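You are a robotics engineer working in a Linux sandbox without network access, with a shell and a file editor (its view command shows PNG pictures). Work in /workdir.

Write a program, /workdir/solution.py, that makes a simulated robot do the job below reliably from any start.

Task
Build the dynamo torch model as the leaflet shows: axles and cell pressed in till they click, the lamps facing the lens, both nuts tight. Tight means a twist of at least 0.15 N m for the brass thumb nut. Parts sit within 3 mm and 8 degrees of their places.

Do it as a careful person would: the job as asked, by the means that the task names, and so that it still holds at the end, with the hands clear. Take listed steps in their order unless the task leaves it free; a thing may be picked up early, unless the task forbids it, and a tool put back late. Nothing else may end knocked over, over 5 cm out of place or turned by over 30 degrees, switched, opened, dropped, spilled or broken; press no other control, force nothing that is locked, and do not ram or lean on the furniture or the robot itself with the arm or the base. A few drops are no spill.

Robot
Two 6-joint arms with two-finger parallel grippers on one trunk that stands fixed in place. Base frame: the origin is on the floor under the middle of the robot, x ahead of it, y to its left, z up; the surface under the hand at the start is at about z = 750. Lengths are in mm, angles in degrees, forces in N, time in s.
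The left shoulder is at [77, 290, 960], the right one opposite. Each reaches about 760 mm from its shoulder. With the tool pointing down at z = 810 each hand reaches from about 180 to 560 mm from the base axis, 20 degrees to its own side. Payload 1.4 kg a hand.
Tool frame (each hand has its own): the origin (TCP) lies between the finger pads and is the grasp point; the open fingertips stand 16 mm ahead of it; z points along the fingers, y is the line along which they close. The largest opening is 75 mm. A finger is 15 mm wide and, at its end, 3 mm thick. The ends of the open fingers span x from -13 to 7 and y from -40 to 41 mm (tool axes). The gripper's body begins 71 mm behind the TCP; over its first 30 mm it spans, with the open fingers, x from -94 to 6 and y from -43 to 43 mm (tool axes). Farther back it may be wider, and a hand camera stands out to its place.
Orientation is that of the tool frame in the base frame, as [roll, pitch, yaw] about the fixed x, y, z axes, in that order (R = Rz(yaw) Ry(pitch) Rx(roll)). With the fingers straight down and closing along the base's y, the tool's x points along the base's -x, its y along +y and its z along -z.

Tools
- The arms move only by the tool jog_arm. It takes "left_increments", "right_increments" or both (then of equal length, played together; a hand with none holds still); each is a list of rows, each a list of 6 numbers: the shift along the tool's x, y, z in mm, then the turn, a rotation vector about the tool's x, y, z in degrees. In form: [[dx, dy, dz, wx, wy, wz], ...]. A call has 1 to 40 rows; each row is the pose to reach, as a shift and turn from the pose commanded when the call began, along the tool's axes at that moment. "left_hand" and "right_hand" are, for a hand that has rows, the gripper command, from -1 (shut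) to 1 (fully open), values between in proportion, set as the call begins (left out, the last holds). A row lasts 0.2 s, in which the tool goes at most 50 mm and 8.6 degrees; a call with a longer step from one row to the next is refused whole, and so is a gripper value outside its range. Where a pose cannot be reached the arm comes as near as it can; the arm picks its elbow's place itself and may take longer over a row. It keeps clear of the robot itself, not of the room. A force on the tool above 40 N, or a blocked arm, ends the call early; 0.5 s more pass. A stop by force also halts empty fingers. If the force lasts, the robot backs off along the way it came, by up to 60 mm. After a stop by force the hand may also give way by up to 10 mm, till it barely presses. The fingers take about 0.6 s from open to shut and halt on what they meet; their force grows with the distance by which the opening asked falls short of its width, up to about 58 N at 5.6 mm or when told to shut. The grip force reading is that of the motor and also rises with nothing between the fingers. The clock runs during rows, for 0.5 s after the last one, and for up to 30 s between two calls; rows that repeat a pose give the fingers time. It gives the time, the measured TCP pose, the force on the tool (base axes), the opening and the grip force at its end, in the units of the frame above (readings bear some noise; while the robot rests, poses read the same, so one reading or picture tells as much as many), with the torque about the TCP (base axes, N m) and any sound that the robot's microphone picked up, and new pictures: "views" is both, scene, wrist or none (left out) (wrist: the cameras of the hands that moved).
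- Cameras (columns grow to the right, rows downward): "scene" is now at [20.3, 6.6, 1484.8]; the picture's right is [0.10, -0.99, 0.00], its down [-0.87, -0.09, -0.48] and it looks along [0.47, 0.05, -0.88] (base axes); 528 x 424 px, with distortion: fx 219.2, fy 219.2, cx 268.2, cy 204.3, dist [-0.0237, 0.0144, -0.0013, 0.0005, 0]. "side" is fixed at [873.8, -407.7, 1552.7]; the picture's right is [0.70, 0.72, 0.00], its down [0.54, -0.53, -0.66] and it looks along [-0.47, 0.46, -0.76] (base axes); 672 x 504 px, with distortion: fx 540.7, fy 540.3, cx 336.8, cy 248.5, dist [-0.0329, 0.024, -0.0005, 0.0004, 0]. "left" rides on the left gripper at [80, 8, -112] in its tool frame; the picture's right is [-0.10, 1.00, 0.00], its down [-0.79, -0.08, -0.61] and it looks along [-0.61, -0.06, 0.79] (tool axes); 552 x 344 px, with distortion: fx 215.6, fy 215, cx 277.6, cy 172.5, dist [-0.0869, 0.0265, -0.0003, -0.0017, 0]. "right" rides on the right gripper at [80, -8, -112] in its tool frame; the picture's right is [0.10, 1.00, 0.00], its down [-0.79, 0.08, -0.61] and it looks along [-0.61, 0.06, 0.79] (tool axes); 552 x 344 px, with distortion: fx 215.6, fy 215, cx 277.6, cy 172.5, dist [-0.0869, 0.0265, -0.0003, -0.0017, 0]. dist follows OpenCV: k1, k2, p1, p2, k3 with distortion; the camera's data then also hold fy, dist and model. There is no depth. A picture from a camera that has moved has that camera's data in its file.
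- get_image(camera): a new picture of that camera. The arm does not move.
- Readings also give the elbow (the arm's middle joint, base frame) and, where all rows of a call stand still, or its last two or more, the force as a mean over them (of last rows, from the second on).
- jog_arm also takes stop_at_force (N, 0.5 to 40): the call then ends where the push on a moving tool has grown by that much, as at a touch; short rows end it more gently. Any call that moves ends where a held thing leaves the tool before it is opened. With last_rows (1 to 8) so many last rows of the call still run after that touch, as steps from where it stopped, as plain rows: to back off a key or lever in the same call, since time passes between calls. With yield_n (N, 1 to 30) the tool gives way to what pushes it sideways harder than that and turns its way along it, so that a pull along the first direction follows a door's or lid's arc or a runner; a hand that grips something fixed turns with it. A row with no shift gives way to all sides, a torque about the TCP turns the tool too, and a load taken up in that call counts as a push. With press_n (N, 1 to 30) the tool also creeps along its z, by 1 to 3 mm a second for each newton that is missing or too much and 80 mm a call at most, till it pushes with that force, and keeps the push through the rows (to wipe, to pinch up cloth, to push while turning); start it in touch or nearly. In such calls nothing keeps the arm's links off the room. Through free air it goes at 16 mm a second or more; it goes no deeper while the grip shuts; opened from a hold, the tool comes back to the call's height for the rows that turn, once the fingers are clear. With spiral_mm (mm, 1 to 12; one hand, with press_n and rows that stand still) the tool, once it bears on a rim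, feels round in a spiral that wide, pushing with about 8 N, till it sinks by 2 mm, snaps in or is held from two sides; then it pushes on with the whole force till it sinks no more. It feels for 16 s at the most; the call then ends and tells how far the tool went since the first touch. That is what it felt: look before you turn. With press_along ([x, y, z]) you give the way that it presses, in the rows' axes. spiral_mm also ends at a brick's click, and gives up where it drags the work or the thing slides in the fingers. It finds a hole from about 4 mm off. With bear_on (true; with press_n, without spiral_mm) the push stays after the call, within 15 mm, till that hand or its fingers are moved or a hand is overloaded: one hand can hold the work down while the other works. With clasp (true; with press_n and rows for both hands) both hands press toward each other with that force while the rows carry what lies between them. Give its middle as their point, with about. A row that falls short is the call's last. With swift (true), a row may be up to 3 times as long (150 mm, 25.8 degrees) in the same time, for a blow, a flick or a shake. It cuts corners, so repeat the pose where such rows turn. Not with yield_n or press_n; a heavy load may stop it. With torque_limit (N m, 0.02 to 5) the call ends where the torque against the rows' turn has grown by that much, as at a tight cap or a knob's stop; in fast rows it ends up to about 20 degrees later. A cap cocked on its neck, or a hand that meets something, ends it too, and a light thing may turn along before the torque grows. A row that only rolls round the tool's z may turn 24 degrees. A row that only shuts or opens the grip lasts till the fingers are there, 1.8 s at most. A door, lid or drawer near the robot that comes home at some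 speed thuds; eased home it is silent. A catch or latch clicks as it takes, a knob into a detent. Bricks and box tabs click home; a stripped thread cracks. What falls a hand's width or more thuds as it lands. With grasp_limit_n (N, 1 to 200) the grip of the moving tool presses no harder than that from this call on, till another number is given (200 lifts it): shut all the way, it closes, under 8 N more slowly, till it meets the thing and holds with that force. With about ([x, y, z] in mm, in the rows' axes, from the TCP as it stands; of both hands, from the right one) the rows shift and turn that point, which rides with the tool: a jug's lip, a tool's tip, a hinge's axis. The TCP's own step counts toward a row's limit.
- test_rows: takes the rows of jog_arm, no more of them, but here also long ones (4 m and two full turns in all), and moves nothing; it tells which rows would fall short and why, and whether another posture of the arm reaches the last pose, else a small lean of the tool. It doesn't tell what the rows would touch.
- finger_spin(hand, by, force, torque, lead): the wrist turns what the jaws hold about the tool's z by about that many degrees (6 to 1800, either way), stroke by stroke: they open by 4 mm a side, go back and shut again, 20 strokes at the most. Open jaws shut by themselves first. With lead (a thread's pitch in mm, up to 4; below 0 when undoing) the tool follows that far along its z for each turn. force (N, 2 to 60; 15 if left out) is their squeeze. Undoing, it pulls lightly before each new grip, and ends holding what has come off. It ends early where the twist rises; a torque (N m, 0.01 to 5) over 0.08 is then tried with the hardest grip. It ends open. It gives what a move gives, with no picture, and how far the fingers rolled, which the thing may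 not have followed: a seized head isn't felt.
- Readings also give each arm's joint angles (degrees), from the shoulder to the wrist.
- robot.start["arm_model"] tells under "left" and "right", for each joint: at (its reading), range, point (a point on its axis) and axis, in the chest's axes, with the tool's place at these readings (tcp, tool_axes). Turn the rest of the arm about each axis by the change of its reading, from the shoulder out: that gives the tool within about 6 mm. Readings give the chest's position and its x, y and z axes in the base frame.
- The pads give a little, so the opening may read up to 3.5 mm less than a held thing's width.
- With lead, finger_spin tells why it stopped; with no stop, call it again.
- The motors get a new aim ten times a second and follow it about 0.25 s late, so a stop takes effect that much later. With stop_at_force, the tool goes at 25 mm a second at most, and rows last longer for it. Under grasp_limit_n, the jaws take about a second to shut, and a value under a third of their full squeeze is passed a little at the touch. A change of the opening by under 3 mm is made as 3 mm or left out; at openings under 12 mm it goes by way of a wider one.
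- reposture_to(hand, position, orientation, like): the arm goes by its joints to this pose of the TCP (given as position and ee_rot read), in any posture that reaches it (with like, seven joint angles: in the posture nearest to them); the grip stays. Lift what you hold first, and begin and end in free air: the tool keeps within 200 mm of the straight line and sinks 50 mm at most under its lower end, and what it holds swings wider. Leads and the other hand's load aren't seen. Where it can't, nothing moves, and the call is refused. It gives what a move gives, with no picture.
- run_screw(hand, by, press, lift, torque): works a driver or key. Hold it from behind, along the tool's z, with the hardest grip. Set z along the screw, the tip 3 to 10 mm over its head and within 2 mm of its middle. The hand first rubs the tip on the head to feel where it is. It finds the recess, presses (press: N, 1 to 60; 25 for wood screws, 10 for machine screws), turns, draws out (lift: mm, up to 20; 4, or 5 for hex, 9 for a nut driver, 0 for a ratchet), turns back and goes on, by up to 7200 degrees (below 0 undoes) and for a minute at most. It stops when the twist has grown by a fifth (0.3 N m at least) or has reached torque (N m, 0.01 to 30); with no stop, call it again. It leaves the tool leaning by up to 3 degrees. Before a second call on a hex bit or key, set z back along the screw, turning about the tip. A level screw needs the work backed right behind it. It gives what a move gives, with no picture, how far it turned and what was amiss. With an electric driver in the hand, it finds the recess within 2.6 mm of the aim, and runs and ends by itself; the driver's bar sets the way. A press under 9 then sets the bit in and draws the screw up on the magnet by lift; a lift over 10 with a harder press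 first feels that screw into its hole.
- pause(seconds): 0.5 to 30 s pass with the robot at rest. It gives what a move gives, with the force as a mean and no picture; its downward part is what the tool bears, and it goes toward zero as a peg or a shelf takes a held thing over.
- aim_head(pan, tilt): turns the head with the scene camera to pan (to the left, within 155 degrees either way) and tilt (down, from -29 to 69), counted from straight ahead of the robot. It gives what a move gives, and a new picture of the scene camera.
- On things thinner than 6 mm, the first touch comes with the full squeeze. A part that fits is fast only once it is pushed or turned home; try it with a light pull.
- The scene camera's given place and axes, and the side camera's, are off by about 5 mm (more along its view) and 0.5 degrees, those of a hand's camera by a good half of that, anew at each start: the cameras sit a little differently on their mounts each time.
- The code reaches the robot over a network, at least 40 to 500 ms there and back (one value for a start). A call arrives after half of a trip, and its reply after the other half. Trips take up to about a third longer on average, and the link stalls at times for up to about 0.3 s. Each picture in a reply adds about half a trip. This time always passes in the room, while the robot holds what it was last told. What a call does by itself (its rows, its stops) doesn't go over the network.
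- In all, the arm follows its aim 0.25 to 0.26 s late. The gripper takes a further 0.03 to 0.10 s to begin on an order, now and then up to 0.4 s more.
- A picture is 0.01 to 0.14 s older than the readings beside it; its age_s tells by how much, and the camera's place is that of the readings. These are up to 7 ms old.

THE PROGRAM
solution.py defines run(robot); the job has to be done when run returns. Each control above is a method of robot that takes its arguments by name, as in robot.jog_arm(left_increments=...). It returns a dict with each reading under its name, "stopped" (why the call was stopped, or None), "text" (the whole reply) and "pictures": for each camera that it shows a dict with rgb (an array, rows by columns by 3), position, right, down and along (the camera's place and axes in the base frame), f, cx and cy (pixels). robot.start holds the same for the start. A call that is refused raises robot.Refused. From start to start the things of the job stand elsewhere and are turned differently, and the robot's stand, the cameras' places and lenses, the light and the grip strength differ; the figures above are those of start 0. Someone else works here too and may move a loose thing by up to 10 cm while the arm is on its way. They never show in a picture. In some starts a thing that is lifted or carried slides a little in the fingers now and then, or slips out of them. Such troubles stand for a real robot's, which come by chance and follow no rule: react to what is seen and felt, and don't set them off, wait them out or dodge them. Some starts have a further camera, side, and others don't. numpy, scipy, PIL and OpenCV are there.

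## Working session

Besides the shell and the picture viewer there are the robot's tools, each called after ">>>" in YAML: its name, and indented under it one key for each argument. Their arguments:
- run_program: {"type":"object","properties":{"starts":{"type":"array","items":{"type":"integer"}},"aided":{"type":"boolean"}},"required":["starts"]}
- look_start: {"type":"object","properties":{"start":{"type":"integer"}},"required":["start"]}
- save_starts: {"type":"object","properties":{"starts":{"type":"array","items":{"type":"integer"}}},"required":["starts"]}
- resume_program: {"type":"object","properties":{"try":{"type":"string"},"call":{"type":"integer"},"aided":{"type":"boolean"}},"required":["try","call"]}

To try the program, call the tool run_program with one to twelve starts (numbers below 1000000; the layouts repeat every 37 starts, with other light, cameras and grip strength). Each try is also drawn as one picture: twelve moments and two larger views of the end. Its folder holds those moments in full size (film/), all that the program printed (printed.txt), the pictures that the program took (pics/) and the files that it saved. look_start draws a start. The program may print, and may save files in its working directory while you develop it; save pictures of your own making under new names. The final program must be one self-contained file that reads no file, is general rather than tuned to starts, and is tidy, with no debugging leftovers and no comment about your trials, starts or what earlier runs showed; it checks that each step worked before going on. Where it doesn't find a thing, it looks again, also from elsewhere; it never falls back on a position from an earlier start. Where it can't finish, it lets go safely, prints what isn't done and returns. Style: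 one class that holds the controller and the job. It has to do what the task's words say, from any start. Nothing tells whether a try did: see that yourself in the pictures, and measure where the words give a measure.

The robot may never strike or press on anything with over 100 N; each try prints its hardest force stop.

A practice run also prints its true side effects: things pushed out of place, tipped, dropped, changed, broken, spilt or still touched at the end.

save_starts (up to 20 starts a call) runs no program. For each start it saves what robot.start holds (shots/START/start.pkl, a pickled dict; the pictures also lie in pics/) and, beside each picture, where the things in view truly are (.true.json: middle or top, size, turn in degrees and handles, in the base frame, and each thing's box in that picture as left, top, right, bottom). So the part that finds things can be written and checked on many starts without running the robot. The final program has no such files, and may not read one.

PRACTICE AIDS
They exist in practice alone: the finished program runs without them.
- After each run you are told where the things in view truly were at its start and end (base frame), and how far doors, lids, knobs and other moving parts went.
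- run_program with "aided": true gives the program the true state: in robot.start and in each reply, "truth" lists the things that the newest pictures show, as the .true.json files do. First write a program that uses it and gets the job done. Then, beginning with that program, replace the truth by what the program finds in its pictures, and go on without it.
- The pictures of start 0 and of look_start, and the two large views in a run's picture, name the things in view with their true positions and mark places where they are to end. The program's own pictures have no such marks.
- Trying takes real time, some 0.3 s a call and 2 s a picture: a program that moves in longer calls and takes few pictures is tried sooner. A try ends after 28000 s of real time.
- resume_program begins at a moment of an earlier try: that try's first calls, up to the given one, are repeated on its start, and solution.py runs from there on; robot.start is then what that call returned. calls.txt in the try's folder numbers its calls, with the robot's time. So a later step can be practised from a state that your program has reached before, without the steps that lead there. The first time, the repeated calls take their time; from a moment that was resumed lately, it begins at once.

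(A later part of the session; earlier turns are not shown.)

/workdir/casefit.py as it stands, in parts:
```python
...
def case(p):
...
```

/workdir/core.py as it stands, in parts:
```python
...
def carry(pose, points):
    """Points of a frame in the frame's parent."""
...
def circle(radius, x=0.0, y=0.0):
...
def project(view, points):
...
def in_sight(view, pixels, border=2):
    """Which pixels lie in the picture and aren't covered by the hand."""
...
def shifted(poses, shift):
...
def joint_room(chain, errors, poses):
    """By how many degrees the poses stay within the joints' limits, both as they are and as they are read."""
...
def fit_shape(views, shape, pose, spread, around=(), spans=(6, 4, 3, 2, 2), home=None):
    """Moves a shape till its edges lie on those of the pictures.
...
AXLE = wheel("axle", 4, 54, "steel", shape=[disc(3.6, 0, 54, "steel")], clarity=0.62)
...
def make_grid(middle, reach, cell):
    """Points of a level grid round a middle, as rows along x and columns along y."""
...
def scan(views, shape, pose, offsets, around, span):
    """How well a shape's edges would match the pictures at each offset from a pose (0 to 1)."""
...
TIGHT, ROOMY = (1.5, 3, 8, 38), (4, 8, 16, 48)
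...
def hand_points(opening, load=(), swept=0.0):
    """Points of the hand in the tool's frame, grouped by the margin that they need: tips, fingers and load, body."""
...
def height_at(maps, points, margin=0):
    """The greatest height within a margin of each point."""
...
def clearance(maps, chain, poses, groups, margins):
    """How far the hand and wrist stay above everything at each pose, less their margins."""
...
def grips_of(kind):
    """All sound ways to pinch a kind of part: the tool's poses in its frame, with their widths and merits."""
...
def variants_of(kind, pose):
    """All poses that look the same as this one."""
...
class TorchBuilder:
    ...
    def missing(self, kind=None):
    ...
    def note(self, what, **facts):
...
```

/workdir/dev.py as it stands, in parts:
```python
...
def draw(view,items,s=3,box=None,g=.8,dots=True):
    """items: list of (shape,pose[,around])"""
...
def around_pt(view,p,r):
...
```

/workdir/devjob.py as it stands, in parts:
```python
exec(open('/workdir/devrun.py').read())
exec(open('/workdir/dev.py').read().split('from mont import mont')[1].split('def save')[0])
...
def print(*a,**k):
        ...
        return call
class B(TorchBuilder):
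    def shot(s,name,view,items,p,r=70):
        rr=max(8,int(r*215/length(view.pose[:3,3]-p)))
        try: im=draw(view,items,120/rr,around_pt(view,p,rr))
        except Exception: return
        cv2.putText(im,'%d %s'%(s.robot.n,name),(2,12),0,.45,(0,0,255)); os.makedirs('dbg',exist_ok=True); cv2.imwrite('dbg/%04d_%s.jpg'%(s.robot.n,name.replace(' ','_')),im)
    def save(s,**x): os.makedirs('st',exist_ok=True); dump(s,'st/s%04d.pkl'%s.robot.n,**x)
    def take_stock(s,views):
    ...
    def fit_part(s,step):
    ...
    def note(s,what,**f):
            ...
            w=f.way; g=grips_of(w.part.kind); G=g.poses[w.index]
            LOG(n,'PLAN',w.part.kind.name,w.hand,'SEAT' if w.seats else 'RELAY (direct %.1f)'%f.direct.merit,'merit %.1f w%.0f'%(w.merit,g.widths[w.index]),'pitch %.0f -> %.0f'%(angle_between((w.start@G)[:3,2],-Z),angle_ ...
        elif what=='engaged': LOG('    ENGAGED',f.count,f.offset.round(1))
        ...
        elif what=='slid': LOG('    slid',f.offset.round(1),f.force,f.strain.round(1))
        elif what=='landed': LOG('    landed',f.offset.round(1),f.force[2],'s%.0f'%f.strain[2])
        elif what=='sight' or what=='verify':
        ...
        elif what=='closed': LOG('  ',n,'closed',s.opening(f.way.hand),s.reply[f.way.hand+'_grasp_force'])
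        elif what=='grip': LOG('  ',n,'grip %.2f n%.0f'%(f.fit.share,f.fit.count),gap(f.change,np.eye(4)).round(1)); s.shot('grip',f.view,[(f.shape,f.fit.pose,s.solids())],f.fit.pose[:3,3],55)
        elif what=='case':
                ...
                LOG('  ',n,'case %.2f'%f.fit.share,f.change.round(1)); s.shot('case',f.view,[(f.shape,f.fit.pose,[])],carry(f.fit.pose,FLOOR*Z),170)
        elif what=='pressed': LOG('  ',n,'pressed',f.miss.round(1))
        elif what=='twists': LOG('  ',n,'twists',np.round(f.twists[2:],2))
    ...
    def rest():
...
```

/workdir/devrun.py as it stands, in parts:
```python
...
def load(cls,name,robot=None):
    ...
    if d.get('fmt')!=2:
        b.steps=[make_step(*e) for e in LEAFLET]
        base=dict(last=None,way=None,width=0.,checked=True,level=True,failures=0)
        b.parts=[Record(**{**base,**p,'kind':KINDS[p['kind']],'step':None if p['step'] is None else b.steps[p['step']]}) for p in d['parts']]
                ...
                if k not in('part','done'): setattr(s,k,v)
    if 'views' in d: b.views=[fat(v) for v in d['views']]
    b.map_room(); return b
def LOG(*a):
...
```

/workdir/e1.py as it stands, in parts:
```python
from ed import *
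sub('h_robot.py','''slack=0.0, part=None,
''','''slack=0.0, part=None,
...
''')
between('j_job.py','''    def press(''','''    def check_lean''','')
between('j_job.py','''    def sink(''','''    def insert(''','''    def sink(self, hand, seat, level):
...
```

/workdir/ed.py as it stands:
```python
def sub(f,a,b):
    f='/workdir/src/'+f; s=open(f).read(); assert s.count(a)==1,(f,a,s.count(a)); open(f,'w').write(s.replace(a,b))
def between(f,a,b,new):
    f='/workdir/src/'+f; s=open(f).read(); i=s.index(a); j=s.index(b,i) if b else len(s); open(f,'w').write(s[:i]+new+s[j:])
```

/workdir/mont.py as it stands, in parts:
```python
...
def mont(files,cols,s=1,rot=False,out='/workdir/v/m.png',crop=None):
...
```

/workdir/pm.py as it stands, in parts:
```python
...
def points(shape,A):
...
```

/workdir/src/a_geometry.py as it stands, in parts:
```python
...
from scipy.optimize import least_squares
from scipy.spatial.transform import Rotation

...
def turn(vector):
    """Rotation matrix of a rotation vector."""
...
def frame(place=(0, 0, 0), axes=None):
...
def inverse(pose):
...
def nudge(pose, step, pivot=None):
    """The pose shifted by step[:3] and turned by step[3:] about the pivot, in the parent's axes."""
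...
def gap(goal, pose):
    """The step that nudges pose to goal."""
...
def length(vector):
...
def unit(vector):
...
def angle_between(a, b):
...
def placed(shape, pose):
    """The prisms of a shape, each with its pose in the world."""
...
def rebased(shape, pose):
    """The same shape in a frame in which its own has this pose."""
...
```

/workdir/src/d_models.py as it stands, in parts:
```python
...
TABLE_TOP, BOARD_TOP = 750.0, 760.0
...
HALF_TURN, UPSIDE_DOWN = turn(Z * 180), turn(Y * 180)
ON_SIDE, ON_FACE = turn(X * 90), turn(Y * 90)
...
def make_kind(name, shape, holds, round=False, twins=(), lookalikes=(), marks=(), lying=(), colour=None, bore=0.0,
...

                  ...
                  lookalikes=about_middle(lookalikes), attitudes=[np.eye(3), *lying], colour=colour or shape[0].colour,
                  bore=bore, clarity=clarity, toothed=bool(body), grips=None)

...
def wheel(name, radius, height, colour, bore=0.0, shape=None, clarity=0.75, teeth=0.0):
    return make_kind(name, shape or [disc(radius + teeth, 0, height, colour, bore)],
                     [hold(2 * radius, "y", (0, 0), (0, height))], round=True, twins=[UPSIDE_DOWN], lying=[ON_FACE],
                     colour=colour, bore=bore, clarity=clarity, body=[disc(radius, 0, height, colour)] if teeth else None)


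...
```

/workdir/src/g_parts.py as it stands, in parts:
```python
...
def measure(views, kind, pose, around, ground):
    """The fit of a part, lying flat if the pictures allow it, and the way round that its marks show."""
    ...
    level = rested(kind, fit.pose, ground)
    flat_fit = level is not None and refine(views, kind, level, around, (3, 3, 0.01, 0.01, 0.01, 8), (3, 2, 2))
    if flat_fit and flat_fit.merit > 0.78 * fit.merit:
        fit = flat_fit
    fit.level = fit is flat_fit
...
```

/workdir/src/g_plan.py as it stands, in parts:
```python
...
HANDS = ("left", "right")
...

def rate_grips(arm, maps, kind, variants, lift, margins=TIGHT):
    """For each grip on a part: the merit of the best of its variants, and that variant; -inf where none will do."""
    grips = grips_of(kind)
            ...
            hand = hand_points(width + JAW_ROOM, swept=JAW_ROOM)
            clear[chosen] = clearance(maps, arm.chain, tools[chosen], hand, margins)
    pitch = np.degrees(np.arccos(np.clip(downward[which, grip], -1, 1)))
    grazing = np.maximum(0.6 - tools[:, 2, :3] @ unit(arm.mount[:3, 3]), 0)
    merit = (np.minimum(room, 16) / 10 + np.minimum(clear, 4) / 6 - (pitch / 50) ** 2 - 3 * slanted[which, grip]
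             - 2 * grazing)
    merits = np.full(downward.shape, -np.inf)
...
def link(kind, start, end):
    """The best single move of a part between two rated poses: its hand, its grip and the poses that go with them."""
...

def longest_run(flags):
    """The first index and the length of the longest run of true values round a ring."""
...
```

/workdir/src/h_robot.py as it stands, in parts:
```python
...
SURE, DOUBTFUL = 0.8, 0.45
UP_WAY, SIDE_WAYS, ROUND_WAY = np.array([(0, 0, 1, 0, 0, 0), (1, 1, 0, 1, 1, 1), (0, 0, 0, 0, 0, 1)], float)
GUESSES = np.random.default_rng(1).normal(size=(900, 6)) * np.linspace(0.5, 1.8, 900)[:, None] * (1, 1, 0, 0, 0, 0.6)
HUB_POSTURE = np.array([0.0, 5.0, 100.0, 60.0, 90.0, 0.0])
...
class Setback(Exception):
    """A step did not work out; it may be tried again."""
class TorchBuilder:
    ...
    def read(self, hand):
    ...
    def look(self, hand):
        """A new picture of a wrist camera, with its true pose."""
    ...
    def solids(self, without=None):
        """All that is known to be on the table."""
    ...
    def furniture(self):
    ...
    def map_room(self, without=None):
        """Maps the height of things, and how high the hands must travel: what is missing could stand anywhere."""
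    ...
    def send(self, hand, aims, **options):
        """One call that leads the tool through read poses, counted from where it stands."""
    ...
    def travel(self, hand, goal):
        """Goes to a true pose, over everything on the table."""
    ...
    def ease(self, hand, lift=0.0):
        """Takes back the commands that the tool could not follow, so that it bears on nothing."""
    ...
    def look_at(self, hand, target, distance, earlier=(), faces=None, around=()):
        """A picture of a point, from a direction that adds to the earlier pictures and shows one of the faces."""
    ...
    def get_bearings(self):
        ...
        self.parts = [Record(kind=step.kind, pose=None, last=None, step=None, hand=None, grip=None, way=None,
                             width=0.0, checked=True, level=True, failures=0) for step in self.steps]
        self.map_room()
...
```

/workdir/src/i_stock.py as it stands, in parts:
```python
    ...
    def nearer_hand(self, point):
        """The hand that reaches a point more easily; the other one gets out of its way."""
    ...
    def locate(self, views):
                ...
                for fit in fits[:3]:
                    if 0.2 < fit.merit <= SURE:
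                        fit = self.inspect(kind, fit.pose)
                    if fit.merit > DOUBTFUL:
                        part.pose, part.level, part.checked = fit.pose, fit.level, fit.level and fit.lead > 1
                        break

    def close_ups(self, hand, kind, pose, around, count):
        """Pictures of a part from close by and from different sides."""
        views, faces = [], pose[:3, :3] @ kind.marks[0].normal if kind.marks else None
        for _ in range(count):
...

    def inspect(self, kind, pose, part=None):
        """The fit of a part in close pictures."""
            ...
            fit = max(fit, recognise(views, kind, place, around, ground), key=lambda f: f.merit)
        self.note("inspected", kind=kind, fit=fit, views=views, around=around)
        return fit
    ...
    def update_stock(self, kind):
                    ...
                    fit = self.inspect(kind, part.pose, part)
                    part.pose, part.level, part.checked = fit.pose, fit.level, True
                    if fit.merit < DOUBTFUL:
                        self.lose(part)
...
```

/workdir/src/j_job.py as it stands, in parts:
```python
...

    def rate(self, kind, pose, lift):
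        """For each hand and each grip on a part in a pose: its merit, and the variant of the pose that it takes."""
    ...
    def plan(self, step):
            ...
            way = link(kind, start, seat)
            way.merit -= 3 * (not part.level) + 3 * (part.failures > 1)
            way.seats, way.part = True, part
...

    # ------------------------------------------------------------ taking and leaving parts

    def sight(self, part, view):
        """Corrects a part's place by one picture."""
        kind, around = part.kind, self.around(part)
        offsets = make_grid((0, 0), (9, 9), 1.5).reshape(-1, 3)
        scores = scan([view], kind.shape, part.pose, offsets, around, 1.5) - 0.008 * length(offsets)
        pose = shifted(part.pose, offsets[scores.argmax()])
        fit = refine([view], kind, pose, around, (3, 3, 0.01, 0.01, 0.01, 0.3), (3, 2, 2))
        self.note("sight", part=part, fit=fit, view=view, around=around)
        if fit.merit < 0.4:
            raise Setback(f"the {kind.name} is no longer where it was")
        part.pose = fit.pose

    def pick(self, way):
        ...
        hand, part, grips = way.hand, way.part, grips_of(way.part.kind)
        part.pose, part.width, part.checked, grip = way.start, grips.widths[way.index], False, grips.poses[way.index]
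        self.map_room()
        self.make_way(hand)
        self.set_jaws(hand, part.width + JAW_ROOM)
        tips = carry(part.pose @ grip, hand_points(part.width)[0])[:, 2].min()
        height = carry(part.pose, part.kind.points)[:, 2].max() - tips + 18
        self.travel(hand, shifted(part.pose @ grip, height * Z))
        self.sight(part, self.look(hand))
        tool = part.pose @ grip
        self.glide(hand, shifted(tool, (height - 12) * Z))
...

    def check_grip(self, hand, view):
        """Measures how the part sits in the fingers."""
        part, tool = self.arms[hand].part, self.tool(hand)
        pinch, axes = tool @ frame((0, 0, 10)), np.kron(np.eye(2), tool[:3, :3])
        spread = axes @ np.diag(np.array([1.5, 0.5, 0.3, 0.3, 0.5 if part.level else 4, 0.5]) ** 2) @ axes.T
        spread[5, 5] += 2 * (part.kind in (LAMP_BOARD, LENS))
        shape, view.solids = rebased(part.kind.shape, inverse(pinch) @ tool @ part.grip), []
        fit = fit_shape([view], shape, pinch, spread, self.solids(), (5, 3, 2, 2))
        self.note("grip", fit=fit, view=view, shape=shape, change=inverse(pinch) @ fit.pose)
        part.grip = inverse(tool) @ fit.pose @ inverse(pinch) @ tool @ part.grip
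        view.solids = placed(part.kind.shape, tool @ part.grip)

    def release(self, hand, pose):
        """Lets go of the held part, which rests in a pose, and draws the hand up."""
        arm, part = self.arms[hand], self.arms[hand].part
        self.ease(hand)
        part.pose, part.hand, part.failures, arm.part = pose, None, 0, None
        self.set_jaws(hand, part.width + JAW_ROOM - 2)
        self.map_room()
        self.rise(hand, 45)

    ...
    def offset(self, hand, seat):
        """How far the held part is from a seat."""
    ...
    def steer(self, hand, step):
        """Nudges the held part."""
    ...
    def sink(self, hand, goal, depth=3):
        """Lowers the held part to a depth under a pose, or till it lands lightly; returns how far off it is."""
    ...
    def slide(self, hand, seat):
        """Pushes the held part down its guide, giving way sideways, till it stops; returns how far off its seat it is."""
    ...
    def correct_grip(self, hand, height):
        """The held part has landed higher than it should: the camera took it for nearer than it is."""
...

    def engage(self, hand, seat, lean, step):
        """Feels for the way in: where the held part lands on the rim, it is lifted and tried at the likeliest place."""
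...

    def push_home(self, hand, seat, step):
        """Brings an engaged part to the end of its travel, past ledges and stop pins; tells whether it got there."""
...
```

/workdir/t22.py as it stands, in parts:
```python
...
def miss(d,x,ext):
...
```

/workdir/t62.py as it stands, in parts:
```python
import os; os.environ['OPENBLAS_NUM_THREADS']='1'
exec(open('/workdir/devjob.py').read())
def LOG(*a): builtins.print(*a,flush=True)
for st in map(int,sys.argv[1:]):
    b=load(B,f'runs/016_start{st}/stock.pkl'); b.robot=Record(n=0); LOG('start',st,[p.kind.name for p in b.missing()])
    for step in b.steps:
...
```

View /workdir/v/m.png

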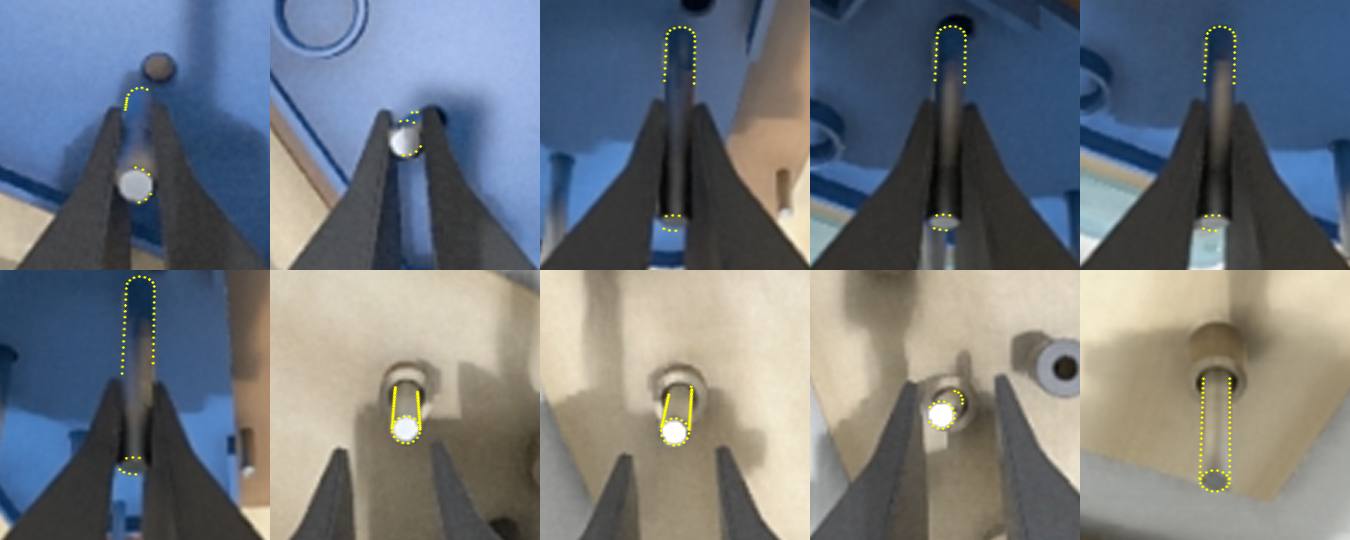

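```bash
cd /workdir && python - <<'EOF'
from ed import *
# sight
sub('j_job.py','''        offsets = make_grid((0, 0), (9, 9), 1.5).reshape(-1, 3)
        scores = scan([view], kind.shape, part.pose, offsets, around, 1.5) - 0.008 * length(offsets)''','''        offsets = make_grid((0, 0), (12, 12), 1.5).reshape(-1, 3)
        scores = scan([view], kind.shape, part.pose, offsets, around, 1.5) - 0.008 * length(offsets)''')
sub('j_job.py','(3, 3, 0.01, 0.01, 0.01, 0.3), (3, 2, 2))','(3, 3, 0.01, 0.01, 0.01, 0.3 if kind.radius < 50 else 2), (3, 2, 2, 2))')
# grip
between('j_job.py','    def check_grip(','    def release(','''    def check_grip(self, hand, view):
        """Measures how the part sits in the fingers, in which it may have slid."""
        part, tool = self.arms[hand].part, self.tool(hand)
        pinch, axes = tool @ frame((0, 0, 10)), np.kron(np.eye(2), tool[:3, :3])
        shape, view.solids = rebased(part.kind.shape, inverse(pinch) @ tool @ part.grip), []

        def fit_within(play, spans, drop=0):
            spread = axes @ np.diag(np.square(play)) @ axes.T
            spread[5, 5] += 2 * (part.kind is LAMP_BOARD or part.kind is LENS)
            return fit_shape([view], shape, shifted(pinch, -drop * Z), spread, self.solids(), spans, pinch)

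        fit = fit_within((1.5, 0.5, 0.3, 0.3, 0.5 if part.level else 4, 0.5), (5, 3, 2, 2))
        slid = max((fit_within((3, 0.5, 3, 0.3, 5, 0.5), (8, 5, 3, 2, 2), drop) for drop in (0, 6)), key=lambda f: f.share)
        self.note("grip", fit=fit, slid=slid, view=view, shape=shape, pinch=pinch)
        if slid.share > fit.share + 0.2:
            fit = slid
        part.grip = inverse(tool) @ fit.pose @ inverse(pinch) @ tool @ part.grip
        view.solids = placed(part.kind.shape, tool @ part.grip)

''')
# engage
between('j_job.py','    def engage(','    def push_home(','''    def feel_round(self, hand, rim):
        """Rubs the held part round in a spiral till it sinks into its hole; returns its height over the rim."""
        self.send(hand, [self.read(hand)] * 5, press_n=8, spiral_mm=5, press_along=(-self.tool(hand)[2, :3]).tolist())
        return self.offset(hand, rim)[2]

    def misses(self, hand, step):
        """A cloud of the errors that the held part's place may have; they are greatest along the camera's sight."""
        arm, tool = self.arms[hand], self.tool(hand)
        sight = unit((tool @ arm.part.grip)[:3, 3] - (tool @ arm.mount)[:3, 3]) * (1, 1, 0)
        guesses = GUESSES * (1, 1, 0, 0, 0, step.span > 0) * (0.85 + arm.part.failures / 4)
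        guesses[:, :3] += np.outer(guesses[:, :3] @ sight, sight)
        return guesses

    def engage(self, hand, seat, lean, step):
        """Feels for the way in: where the held part lands on the rim, it is lifted and tried at the likeliest place."""
        rim, scale = shifted(seat, lean + step.travel * Z), np.array([1, 1, 0, 0, 0, np.radians(step.span)])
        guesses = self.misses(hand, step)
        chance, catches = np.ones(len(guesses)), np.exp(-length(guesses[:, None] - guesses) ** 4)
        for count in range(9):
            aim = guesses[np.argmax(catches @ chance)] / np.maximum(scale, 1e-6)
            height = self.sink(hand, nudge(rim, aim))[2]
            self.note("peck", offset=self.offset(hand, rim), aim=aim)
            if step.kind is AXLE and count % 3 == 2 and height > -2.5:
                height = min(self.feel_round(hand, rim), self.sink(hand, nudge(rim, self.offset(hand, rim) * SIDE_WAYS))[2])
            if height < -2.5:
                self.note("engaged", offset=self.offset(hand, rim), count=count)
                height = self.slide(hand, seat)[2] - step.travel
                if height < -min(7, 0.55 * step.travel) or step.click:
                    return True
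            if height > 9:
                break
            self.correct_grip(hand, height / (count + 1))
            chance *= 1 - 0.8 * np.exp(-length(guesses - self.offset(hand, rim) * scale) ** 4)
            self.ease(hand, 11)
        return False

    def click_in(self, hand, seat):
        """Pushes the held part down, ever harder, till it clicks, and leaves it upright."""
        seat = shifted(seat, 0.7 * self.offset(hand, seat)[:3] * (1, 1, 0))
        for _ in range(16):
            if self.clicked or self.reply[hand + "_wrist_force"][2] > 33:
                break
            self.steer(hand, -3 * UP_WAY - 0.3 * self.offset(hand, seat) * SIDE_WAYS)
        self.note("landed", offset=self.offset(hand, seat), force=self.reply[hand + "_wrist_force"], strain=self.arms[hand].strain)
        self.ease(hand, -2)
        for _ in range(2):
            self.steer(hand, -0.7 * self.offset(hand, seat) * SIDE_WAYS)
        return self.clicked

''')
sub('h_robot.py','* (1, 1, 0, 0, 0, 0.6)','* (1, 1, 1, 1, 1, 0.6)')
# level
sub('g_parts.py','''(3, 3, 0.01, 0.01, 0.01, 8), (3, 2, 2))
    if flat_fit and flat_fit.merit > 0.78 * fit.merit:
        fit = flat_fit''','''(3, 3, 0.4, 0.01, 0.01, 8), (3, 2, 2))
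    if flat_fit and (flat_fit.merit > 0.78 * fit.merit or length(gap(level, fit.pose)[3:]) < 3):
        fit = flat_fit''')
sub('g_plan.py','''    grazing = np.maximum(0.6 - tools[:, 2, :3] @ unit(arm.mount[:3, 3]), 0)''','''    grazing = np.clip(0.75 - tools[:, 2, :3] @ unit(arm.mount[:3, 3]), 0, 0.6)''')
EOF
grep -n "def gap" -A3 src/a_geometry.py; grep -n "def offset" -A3 src/j_job.py
```

```text
53:def gap(goal, pose):
54-    """The step that nudges pose to goal."""
55-    return np.r_[goal[:3, 3] - pose[:3, 3], turn_of(goal[:3, :3] @ pose[:3, :3].T)]
56-
145:    def offset(self, hand, seat):
146-        """How far the held part is from a seat."""
147-        return gap(self.tool(hand) @ self.arms[hand].part.grip, seat)
148-
```

```bash
cd /workdir && python - <<'EOF'
from ed import *
between('j_job.py','    def feel_round(','    def misses(','''    def feel_round(self, hand):
        """Rubs the held part round in a spiral; tells whether it has sunk into a hole."""
        self.send(hand, [self.read(hand)] * 5, press_n=9, spiral_mm=5, press_along=(-self.tool(hand)[2, :3]).tolist())
        return "sank" in (self.reply["stopped"] or "")

''')
sub('j_job.py','''            if step.kind is AXLE and count % 3 == 2 and height > -2.5:
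                height = min(self.feel_round(hand, rim), self.sink(hand, nudge(rim, self.offset(hand, rim) * SIDE_WAYS))[2])
            if height < -2.5:
''','''            if height < -2.5 or step.kind is AXLE and count % 2 and self.feel_round(hand):
''')
# orientation sureness
sub('i_stock.py','''        self.note("inspected"''','''        if fit.merit > DOUBTFUL and fit.lead < 1:
            views = self.close_ups(self.nearer_hand(middle), kind, fit.pose, around, 3, views)
            fit = measure(views, kind, fit.pose, around, ground)
        self.note("inspected"''')
between('i_stock.py','    def close_ups(','    def inspect(','''    def close_ups(self, hand, kind, pose, around, count, earlier=()):
        """More pictures of a part from close by and from different sides."""
        views, faces = list(earlier), pose[:3, :3] @ kind.marks[0].normal if kind.marks else None
        for _ in range(count):
            for distance in (195, 230, 270, 320):
                view = self.look_at(hand, carry(pose, kind.middle), distance, views, faces, around)
                if view is not None:
                    views.append(view)
                    break
        return views

''')
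sub('i_stock.py','''                    if 0.2 < fit.merit <= SURE:
                        fit = self.inspect(kind, fit.pose)
                    if fit.merit > DOUBTFUL:
                        part.pose, part.level, part.checked = fit.pose, fit.level, fit.level and fit.lead > 1
                        break
''','''                    if 0.2 < fit.merit <= SURE:
                        fit = self.inspect(kind, fit.pose)
                    if fit.merit > DOUBTFUL:
                        self.adopt(part, fit, fit.level and fit.lead > 1)
                        break

    def adopt(self, part, fit, checked):
        part.pose, part.level, part.certain, part.checked = fit.pose, fit.level, fit.lead > 0.7, checked
''')
sub('i_stock.py','''                    part.pose, part.level, part.checked = fit.pose, fit.level, True
''','''                    self.adopt(part, fit, True)
''')
sub('h_robot.py','width=0.0, checked=True, level=True, failures=0)','width=0.0, checked=True, level=True, certain=True, failures=0)')
sub('j_job.py','way.merit -= 3 * (not part.level) + 3 * (part.failures > 1)','way.merit -= 3 * (not part.level) + 3 * (part.failures > 1) + 9 * (not part.certain)')
s=open('devrun.py').read().replace("base=dict(last=None,","base=dict(certain=True,last=None,").replace("    if 'views' in d: b.views","    for p in b.parts: vars(p).setdefault('certain',True)\n    if 'views' in d: b.views"); open('devrun.py','w').write(s)
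s=open('devjob.py').read()
s=s.replace("""gap(f.change,np.eye(4)).round(1)); s.shot('grip'""","""gap(inverse(f.pinch)@f.fit.pose,np.eye(4)).round(1),'slid %.2f'%f.slid.share,gap(inverse(f.pinch)@f.slid.pose,np.eye(4)).round(1) if f.slid.share>f.fit.share+.08 else ''); s.shot('grip'""")
s=s.replace("""        elif what=='landed': LOG('    landed',f.offset.round(1),f.force[2],'s%.0f'%f.strain[2])""","""        elif what=='landed': s.last_landing=(f.force[2],round(f.strain[2]))
        elif what=='peck': f.offset[2]>-2.5 and LOG('    peck aim',f.aim[[0,1,5]].round(1),'at',f.offset[[0,1,2,5]].round(1),s.last_landing)""")
s=s.replace("elif what=='pressed': LOG('  ',n,'pressed',f.miss.round(1))","elif what=='pressed': LOG('  ',n,'pressed',f.miss.round(1),s.last_landing)").replace("class B(TorchBuilder):\n","class B(TorchBuilder):\n    last_landing=None\n")
open('devjob.py','w').write(s)
s=open('t62.py').read().replace("LOG('start',st,","[setattr(p,'certain',True) for p in b.parts]; LOG('start',st,"); open('t62.py','w').write(s)
EOF
(python t62.py 0 1 3 6 8 9 > o1.txt 2>&1 &) ; python t62.py 16 25 29 31 32 > o2.txt 2>&1; sleep 45; cat o1.txt o2.txt | grep -E "^start|SETBACK|Error|merit (-|0|1\.)" | cut -c9-150
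```

```text
[]
cell right RELAY (direct -inf) merit 0.1 w22 pitch 22 -> 22 tcp [-12.   0.   7.] from [ 514. -297.  761.] to [306. 174. 771.] cpu 3.7
cell left SEAT merit 1.6 w22 pitch 37 -> 52 tcp [-12.   0.  28.] from [306. 174. 771.] to [493.  66. 786.] cpu 2.4
reflector left SEAT merit -inf w20 pitch 89 -> 180 tcp [ -0. -20. -12.] from [ 271. -301.  762.] to [464. -17. 786.] cpu 7.6
no way to move the reflector
sleeve right RELAY (direct -inf) merit 0.9 w16 pitch 0 -> 0 tcp [-13.   0.  28.] from [ 240. -158.  758.] to [ 321. -169.  768.] cpu 8.8
[]
black pinion left SEAT merit 1.9 w23 pitch 30 -> 60 tcp [11.  0.  6.] from [187. 500. 761.] to [383. 222. 810.] cpu 4.4
cell right RELAY (direct -inf) merit 0.4 w22 pitch 8 -> 8 tcp [13.  0. 13.] from [ 325. -244.  761.] to [ 428. -187.  771.] cpu 3.6
cell right SEAT merit 1.9 w22 pitch 30 -> 60 tcp [-11.   0.  25.] from [ 428. -187.  771.] to [405. 122. 786.] cpu 2.3
reflector left SEAT merit -inf w20 pitch 90 -> 180 tcp [ -0. -20. -12.] from [ 516. -238.  760.] to [376.  40. 786.] cpu 8.3
no way to move the reflector
[]
black pinion left RELAY (direct -inf) merit 1.4 w23 pitch 29 -> 15 tcp [-13.   0.   9.] from [555. 488. 758.] to [229. 428. 771.] cpu 5.4
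reflector right RELAY (direct -inf) merit -0.2 w50 pitch 15 -> 15 tcp [-15.   0.   2.] from [ 388. -298.  762.] to [ 244. -167.  770.] cpu 4.7
reflector left RELAY (direct -inf) merit 0.5 w50 pitch 23 -> 23 tcp [-15.   0.  35.] from [ 244. -167.  770.] to [325. 430. 770.] cpu 4.4
['white pinion']
or: matmul: Input operand 0 does not have enough dimensions (has 0, gufunc core with signature (n?,k),(k,m?)->(n?,m?) requires 1)
 []
black pinion left RELAY (direct -0.2) merit 1.7 w23 pitch 49 -> 38 tcp [-8.  0.  2.] from [205. 516. 763.] to [376. 542. 784.] cpu 4.5
switch left RELAY (direct -inf) merit 0.3 w24 pitch 8 -> 8 tcp [ 0. 16.  8.] from [232.  76. 757.] to [312. 513. 767.] cpu 3.4
switch left SEAT merit 1.8 w24 pitch 38 -> 52 tcp [ -0. -16.  25.] from [312. 513. 767.] to [387. 134. 786.] cpu 1.8
nut right RELAY (direct -0.2) merit 1.1 w24 pitch 20 -> 30 tcp [-8.  0. 23.] from [231. -93. 756.] to [278.  22. 760.] cpu 2.0
nut left SEAT merit -inf w24 pitch 138 -> 180 tcp [-0.  0. -4.] from [ 381. -201.  754.] to [423. 131. 844.] cpu 0.1
no way to move the nut
 []
black pinion left RELAY (direct 1.3) merit 1.4 w23 pitch 0 -> 0 tcp [-10.   0.  12.] from [290. 534. 761.] to [241. 504. 771.] cpu 4.5
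reflector left RELAY (direct -inf) merit 0.5 w50 pitch 30 -> 30 tcp [-14.   0.  -0.] from [ 256. -248.  762.] to [305. 411. 770.] cpu 4.4
 []
flywheel left RELAY (direct 0.5) merit 1.1 w54 pitch 41 -> 30 tcp [-9.  0. 14.] from [547. 390. 758.] to [295. 392. 787.] cpu 3.2
cell right RELAY (direct -inf) merit -0.7 w22 pitch 0 -> 0 tcp [10.  0. 12.] from [ 446. -246.  761.] to [246.  57. 771.] cpu 4.4
cell left RELAY (direct -inf) merit 0.8 w22 pitch 0 -> 0 tcp [10.  0. 12.] from [246.  57. 771.] to [261. 488. 771.] cpu 3.2
sleeve right RELAY (direct -inf) merit 0.8 w16 pitch 2 -> 0 tcp [-13.   0.  13.] from [ 477. -285.  756.] to [226. -23. 768.] cpu 11.4
nut left SEAT merit -inf w24 pitch 138 -> 180 tcp [-0.  0. -4.] from [ 169. -189.  754.] to [375.  85. 844.] cpu 0.1
no way to move the nut
 []
white pinion left RELAY (direct -inf) merit 0.5 w22 pitch 30 -> 30 tcp [-11.   0.   3.] from [649. 346. 761.] to [363. 240. 771.] cpu 4.0
 []
flywheel left RELAY (direct -0.2) merit 1.7 w54 pitch 32 -> 37 tcp [-6.  0. 13.] from [597. 274. 758.] to [326. 323. 787.] cpu 3.2
white pinion left RELAY (direct -inf) merit 0.5 w22 pitch 8 -> 8 tcp [-13.   0.   6.] from [224.  60. 761.] to [320. 344. 771.] cpu 4.3
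cell right RELAY (direct -inf) merit 0.6 w22 pitch 5 -> 8 tcp [13.  0. 13.] from [ 417. -347.  763.] to [299. 139. 771.] cpu 3.5
```

```bash
cd /workdir && python t63.py 16,nut,381,-201 29,nut,169,-189 1,nut,170,-200 6,fly,500,400 && python - <<'EOF'
exec(open('replay.py').read())
for st,xy in ((16,(381,-201)),(29,(169,-189))):
    b=load(B,f'runs/016_start{st}/stock.pkl'); p=min([p for p in b.parts if p.kind is NUT],key=lambda p:length(p.pose[:2,3]-xy)); b.map_room(p)
    V=variants_of(NUT,p.pose); g=grips_of(NUT)
    for h,arm in b.arms.items():
        down=-V[:,2,:3]@g.poses[:,:3,2].T; sl=np.abs(V[:,2,:3]@g.poses[:,:3,1].T); w,k=np.nonzero((down>.2)&(sl<.26)); T=V[w]@g.poses[k]
        room=np.minimum(joint_room(arm.chain,arm.errors,T),joint_room(arm.chain,arm.errors,shifted(T,50*Z))); ok=room>2
        c=clearance(b.maps,arm.chain,T[ok],hand_points(34,swept=10),TIGHT) if ok.any() else np.array([-99])
        LOG(st,h,len(T),ok.sum(),np.sort(c)[-3:])
EOF
```

```text
16,nut,381,-201 [ 376. -201.  759.] board [ -36. -393.   -1.] axis [-0.67  0.03  0.74]
29,nut,169,-189 [ 173. -186.  759.] board [-187. -333.   -1.] axis [0.49 0.46 0.74]
1,nut,170,-200 [ 187. -187.  761.] board [-174. -340.    1.] axis [-0.44 -0.09  0.89]
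6,fly,500,400 [515. 231. 766.] board [162. 187.   6.] axis [-0. -0.  1.]
16 left 920 215 [-3.81 -3.44 -3.15]
16 right 920 300 [-0.91 -0.76 -0.62]
29 left 920 421 [-107.43 -106.84 -106.55]
29 right 920 296 [-105.45 -104.79 -104.67]
```

View /workdir/v/m.png

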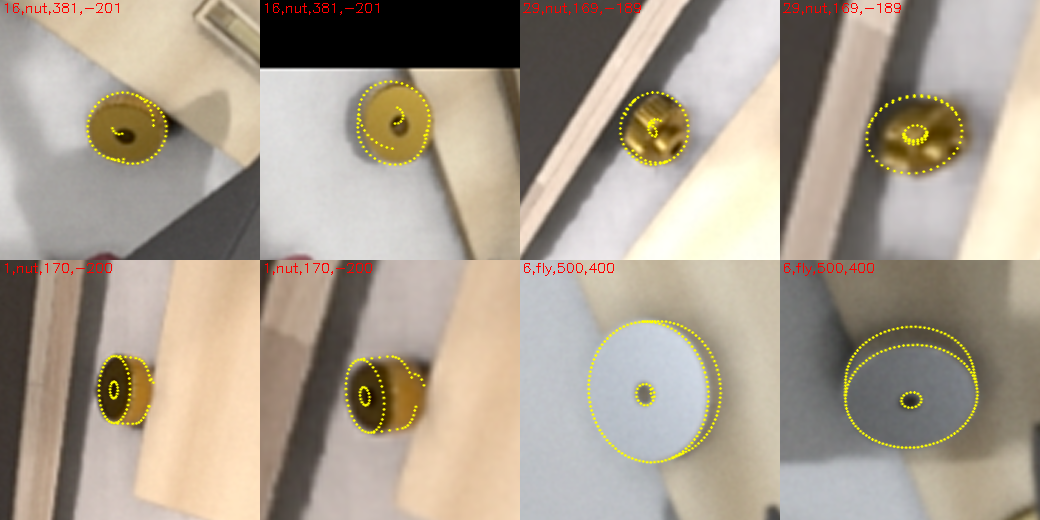

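```bash
cd /workdir && python - <<'EOF'
from ed import *
between('j_job.py','    def rate(','    # ------------------------------------------------------------ taking and leaving','''    def rate(self, kind, pose, lift, care=1.0):
        """For each hand and each grip on a part in a pose: its merit, and the variant of the pose that it takes."""
        variants, daring = variants_of(kind, pose), min(self.setbacks, 4)
        merits = np.array([rate_grips(arm, self.maps, kind, variants, lift, care, 0.6 * daring) for arm in self.arms.values()])
        for size in ((2, len(variants), 1), (2, 1, merits.shape[2])):
            merits += self.dice.normal(size=size) * daring / 8
        return Record(pose=pose, merits=merits.max(1), poses=variants[merits.argmax(1)])

    def resting_place(self, kind):
        """A random pose in which a part could be set down on a free patch of the board, if there is room for it."""
        axes = turn(Z * self.dice.uniform(0, 360)) @ self.dice.choice(kind.rests)
        offsets = (kind.points - kind.middle) @ axes.T
        spots = make_grid((7, 0), (150, 360), 10).reshape(-1, 3) - offsets[:, 2].min() * Z
        spots = carry(self.board, spots[(np.abs(spots[:, :2] - (7, 0)) + 0.6 * kind.radius < (160, 368)).all(1)])
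        handy = np.min([np.abs(length((spots - arm.chain.points[0])[:, :2]) - 330) for arm in self.arms.values()], 0) < 130
        free = (height_at(self.maps, spots[:, None] + offsets, 8 if kind.radius > 40 else 16) < BOARD_TOP + 1).all(1)
        return frame(self.dice.choice(spots[handy & free]) - axes @ kind.middle, axes) if (handy & free).any() else None

    def stations(self, part, start, seat, direct):
        """The resting places on the least risky way from a start to the seat; none where the direct move is best."""
        kind, poses, rests, best = part.kind, part.stations, [], []
        for batch in range(12):
            if risk(direct) < 2.7 or np.isinf(start.merits).all():
                break
            poses = poses + [self.resting_place(kind) for _ in range(20)]
            rests, poses = rests + [self.rate(kind, pose, 40) for pose in poses if pose is not None], []
            total, best = safest_way(kind, start, rests, seat, direct)
            if total < 4.5 + 1.5 * batch:
                break
        return best

    def plan(self, step):
        """The next move that brings a part to a step's seat, or to where it can be taken in a better way."""
        kind, options = step.kind, []
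        parts = [part for part in self.parts if part.kind is kind and part.step is None]
        for part in [part for part in parts if part.hand] or parts:
            self.map_room(part)
            start, seat = self.rate(kind, part.pose, 50), self.rate(kind, self.case @ step.seat, step.travel + 15, 2.2)
            if part.hand:
                start.merits[:] = -np.inf
                start.merits[HANDS.index(part.hand), part.way.index] = 2
            elif np.isinf(start.merits).all() and self.setbacks > 1 and kind.round and kind.radius < 20:
                start = self.rate(kind, frame(carry(part.pose, kind.middle) - kind.middle), 50)
                part.level = part.certain = False
            doubt = 3 * (not part.level) + 3 * (part.failures > 1) + 9 * (not part.certain)
            options.append((link(kind, start, seat).merit - doubt, part, start, seat))
        for direct, part, start, seat in sorted(options, key=lambda option: -option[0]):
            self.map_room(part)
            rests = self.stations(part, start, seat, direct)
            way = link(kind, start, (rests + [seat])[0])
            way.part, way.seats, part.stations = part, not rests, [rest.pose for rest in rests[1:]]
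            self.note("plan", way=way, direct=direct, rests=rests)
            if way.merit > -np.inf:
                return way
        for part in parts:
            part.checked = bool(part.hand)
        raise Setback(f"no way to move the {kind.name}")

''')
sub('j_job.py','''    def sight(self, part, view):
        """Corrects a part's place by one picture."""''','''    def sight(self, part, view):
        """How far a part has to be moved to fit one picture."""''')
sub('j_job.py','''no longer where it was")
        part.pose = fit.pose
''','''no longer where it was")
        return fit.pose @ inverse(part.pose)
''')
sub('j_job.py','''        part.pose, part.width, part.checked, grip = way.start, grips.widths[way.index], False, grips.poses[way.index]
''','''        part.width, part.checked, grip = grips.widths[way.index], False, grips.poses[way.index]
''')
sub('j_job.py','''        tips = carry(part.pose @ grip, hand_points(part.width)[0])[:, 2].min()
        height = carry(part.pose, part.kind.points)[:, 2].max() - tips + 18
        self.travel(hand, shifted(part.pose @ grip, height * Z))
        self.sight(part, self.look(hand))
''','''        tips = carry(way.start @ grip, hand_points(part.width)[0])[:, 2].min()
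        height = carry(part.pose, part.kind.points)[:, 2].max() - tips + 18
        self.travel(hand, shifted(way.start @ grip, height * Z))
        part.pose = self.sight(part, self.look(hand)) @ way.start
''')
sub('g_plan.py','''def rate_grips(arm, maps, kind, variants, lift, margins=TIGHT):
    """For each grip on a part: the merit of the best of its variants, and that variant; -inf where none will do."""''','''def rate_grips(arm, maps, kind, variants, lift, care, daring):
    """The merit of each grip on each variant of a part's pose; -inf where it is out of reach or has no room.

    care weighs how upright the hand should be; daring is how many millimetres of its margin may be given up.
    """''')
sub('g_plan.py','hand, margins)','hand, TIGHT) + daring')
sub('g_plan.py','''    merit = (np.minimum(room, 16) / 10 + np.minimum(clear, 4) / 6 - (pitch / 50) ** 2 - 3 * slanted[which, grip]
             - 2 * grazing)''','''    merit = (np.minimum(room, 16) / 10 + np.minimum(clear, 4) / 6 - care * (pitch / 50) ** 2 - 3 * slanted[which, grip]
             - 2 * grazing)''')
sub('g_plan.py','''def longest_run(''','''def risk(merit):
    return 1.3 + np.exp((3.7 - merit) / 1.5)


def safest_way(kind, start, rests, seat, direct):
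    """The least total risk from a start to a seat, and the resting places on the way; direct is the merit of none."""
    table = np.array([stop.merits.ravel() for stop in (start, *rests, seat)], np.float32)
    risks = risk(np.array([(table + row + np.tile(grips_of(kind).merits, 2)).max(1) for row in table]))
    risks[0, -1] = risks[-1, 0] = risk(direct)
    totals, before = dijkstra(np.minimum(risks, 1e6), indices=0, return_predecessors=True)
    way, stop = [], before[-1]
    while stop > 0:
        way, stop = [rests[stop - 1]] + way, before[stop]
    return totals[-1], way


def longest_run(''')
sub('a_geometry.py','from scipy.spatial','from scipy.sparse.csgraph import dijkstra\nfrom scipy.spatial')
sub('d_models.py','''                  bore=bore, clarity=clarity, toothed=bool(body), grips=None)''','''                  rests=[axes @ other for axes in (np.eye(3), *lying) if np.abs(axes).max(0).min() > 0.99
                         for other in (np.eye(3), *lookalikes)],
                  bore=bore, clarity=clarity, toothed=bool(body), grips=None)''')
sub('d_models.py','''round=True, twins=[UPSIDE_DOWN], lying=[ON_FACE],
                     colour=colour, bore=bore, clarity=clarity, body''','''round=True, twins=[UPSIDE_DOWN],
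                     lying=[ON_FACE] * (radius < 20), colour=colour, bore=bore, clarity=clarity,
                     body''')
sub('h_robot.py','certain=True, failures=0)','certain=True, failures=0, stations=[])')
s=open('devrun.py').read().replace("vars(p).setdefault('certain',True)","vars(p).setdefault('certain',True); vars(p).setdefault('stations',[])"); open('devrun.py','w').write(s)
s=open('devjob.py').read().replace("'RELAY (direct %.1f)'%f.direct.merit","'RELAY%d (direct %.1f)'%(len(f.rests),f.direct)"); open('devjob.py','w').write(s)
EOF
cat > t62.py <<'EOF'
import os; os.environ['OPENBLAS_NUM_THREADS']='1'
exec(open('/workdir/devjob.py').read())
def LOG(*a): pass
def trial(f):
    b=load(B,f); b.robot=Record(n=0); [setattr(p,'certain',True) for p in b.parts]; line='%s missing %s: '%(f.split('/')[1],[p.kind.name for p in b.missing()]); t=time.process_time()
    for step in b.steps:
        if b.missing(step.kind): continue
        out=[]; w=None
        for b.setbacks in range(5):
            try:
                for leg in range(6):
                    w=b.plan(step); G=grips_of(step.kind).poses[w.index]; out.append('%s%.1f(%.0f>%.0f)'%(w.hand[0],w.merit,angle_between((w.start@G)[:3,2],-Z),angle_between((w.end@G)[:3,2],-Z)))
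                    if w.seats: break
                    w.part.pose=w.end; w.part.level=w.part.certain=True
                break
            except Setback as e: out.append('X'); w=None
        if w is None: w=Record(part=[p for p in b.parts if p.kind is step.kind and p.step is None][0],merit=-9)
        if len(out)>1 or w.merit<3: line+=' | %s %s'%(step.kind.name,' '.join(out))
        w.part.pose=b.case@step.seat; w.part.step=step; step.part=w.part
    builtins.print(line,'%.0fs'%(time.process_time()-t),flush=True)
if __name__=='__main__':
    for st in sys.argv[1:]: trial(f'runs/016_start{st}/stock.pkl' if st.isdigit() else st)
EOF
(python t62.py 0 1 3 6 8 9 > o1.txt 2>&1 &) ; python t62.py 16 25 29 31 32 2 > o2.txt 2>&1; sleep 20; cat o1.txt o2.txt
```

```text
016_start0 missing []:  | axle r5.6(22>23) l6.5(0>0) | switch l6.4(3>0) l5.8(0>0) | cell r6.1(0>0) l2.6(52>38) l5.8(0>0) | lamp board l2.9(30>30) | reflector r4.8(3>0) l3.4(45>45) l5.2(15>15) | sleeve r5.8(0>0) r2.4(30>60) l6.2(7>8) | nut r5.7(0>0) l5.7(0>0) 36s
016_start1 missing []:  | black pinion l6.2(0>0) l2.9(37>53) l6.5(0>0) | flywheel l5.0(1>0) l5.3(0>0) | cell r5.6(7>7) l2.2(45>45) l5.8(0>0) | reflector r6.4(0>0) l6.4(0>0) l3.5(38>52) l6.4(0>0) | nut r5.4(1>23) l5.7(0>0) | nut r4.7(8>30) l5.7(0>0) 25s
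016_start3 missing []:  | black pinion l4.6(29>15) l2.5(37>53) l6.5(0>0) | flywheel l4.9(2>0) l5.3(0>0) | switch l6.4(2>0) l5.8(0>0) | reflector r6.1(8>8) l6.3(8>8) l3.6(45>45) l6.4(0>0) | nut r5.7(0>0) l5.7(0>0) | nut r5.2(8>0) l5.7(0>0) 27s
016_start6 missing ['white pinion']:  | cell r6.1(0>0) l5.2(0>0) l2.8(38>52) l5.8(0>0) | lamp board r6.4(1>0) l5.4(8>8) | nut r5.6(5>0) r5.7(0>0) | nut r5.6(5>8) r5.5(8>7) 17s
016_start8 missing []:  | axle r2.9(37>37) | flywheel l0.9(32>52) l5.3(0>0) | switch r2.7(30>30) | lamp board r6.3(0>0) l6.1(8>8) | sleeve r6.5(0>0) l6.2(15>15) | nut l3.2(30>38) l5.7(0>0) | nut r5.4(8>0) l5.6(8>8) 21s
016_start9 missing []:  | coil l5.2(2>0) l5.1(0>0) | black pinion l3.2(29>53) l6.5(0>0) | white pinion l3.4(21>38) l2.0(38>53) l5.4(0>0) | cell r6.1(0>0) r2.8(37>52) l5.8(0>0) 20s
016_start16 missing []:  | axle r6.0(23>23) l6.5(0>0) | black pinion l3.2(49>38) l6.5(0>0) | switch l6.1(8>8) l2.2(37>52) l5.8(0>0) | cell r6.3(8>8) l5.8(0>0) | nut r2.6(20>30) l5.7(0>0) | nut X X r2.8(4>37) 20s
016_start25 missing []:  | black pinion l6.2(0>0) l2.9(37>52) l6.5(0>0) | cell r6.5(1>0) l5.8(0>0) | reflector l3.6(30>30) l3.5(38>52) l6.4(0>0) | nut r5.6(3>8) l5.7(0>0) 17s
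016_start29 missing []:  | black pinion l1.6(45>45) | lever l5.5(0>0) l5.1(8>8) | flywheel l2.3(20>38) l5.3(0>0) | cell r5.5(0>0) l6.0(0>0) l2.8(38>52) l5.8(0>0) | lamp board l5.3(15>15) l6.4(0>0) | sleeve r5.3(2>0) r2.4(30>60) l6.5(0>0) | nut l5.6(8>8) l5.7(0>0) | nut X X X X X 36s
016_start31 missing []:  | white pinion l3.4(30>30) l2.0(52>38) l5.4(0>0) | switch r3.8(35>45) r4.1(23>23) | reflector r5.6(11>8) r4.0(23>23) | cover l2.4(23>23) | nut r5.2(3>23) r5.7(0>0) | nut r5.3(6>8) l5.6(8>7) 20s
016_start32 missing []:  | black pinion l2.4(45>45) l6.5(0>0) | lever l5.3(1>0) l5.0(0>0) | flywheel l2.3(18>38) l5.3(0>0) | white pinion r5.8(8>8) l2.0(52>38) l5.4(0>0) | cell r5.9(2>0) l2.1(45>45) l5.8(0>0) | sleeve r6.5(1>0) l6.5(0>0) | sleeve r1.9(37>52) r6.3(7>8) | nut r5.7(0>0) l5.7(0>0) 35s
016_start2 missing []:  | flywheel l4.7(2>0) l5.3(0>0) | nut l5.4(3>23) l5.7(0>0) 9s
```

```bash
cd /workdir && python - <<'EOF'
exec(open('replay.py').read())
b=load(B,'runs/016_start29/stock.pkl'); m=np.array([173,-186,759.]); ims=[]
F=b.furniture()[-1]; LOG('stand edge',carry(F[1],[166,-186,805]))
V=[v for v in b.views if in_sight(v,project(v,m[None])).all()]
for v in V[:4]:
    im=draw(v,[],2.2,around_pt(v,m,100)); u0=around_pt(v,m,100)
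    for z,c in ((805,(0,0,255)),(866,(0,255,0))):
        for p in project(v,carry(F[1],np.linspace((166,-300,z),(166,-80,z),30))): cv2.circle(im,(int((p[0]-u0[0])*2.2),int((p[1]-u0[1])*2.2)),1,c,-1)
    ims.append(im); LOG(v.pose[:3,3].round())
f=glob.glob('shots/29/pics/*side.png')+glob.glob('shots/1/pics/*side.png')+glob.glob('shots/0/pics/*side.png'); ims.append(cv2.resize(cv2.imread(f[0])[:440,:440],(440,440)))
mont(ims,3)
EOF
```

```text
stand edge [ 171.28 -184.08  804.41]
[ 433.  323. 1070.]
[ 411.  260. 1035.]
[336. 383. 945.]
[275. 662. 966.]
```

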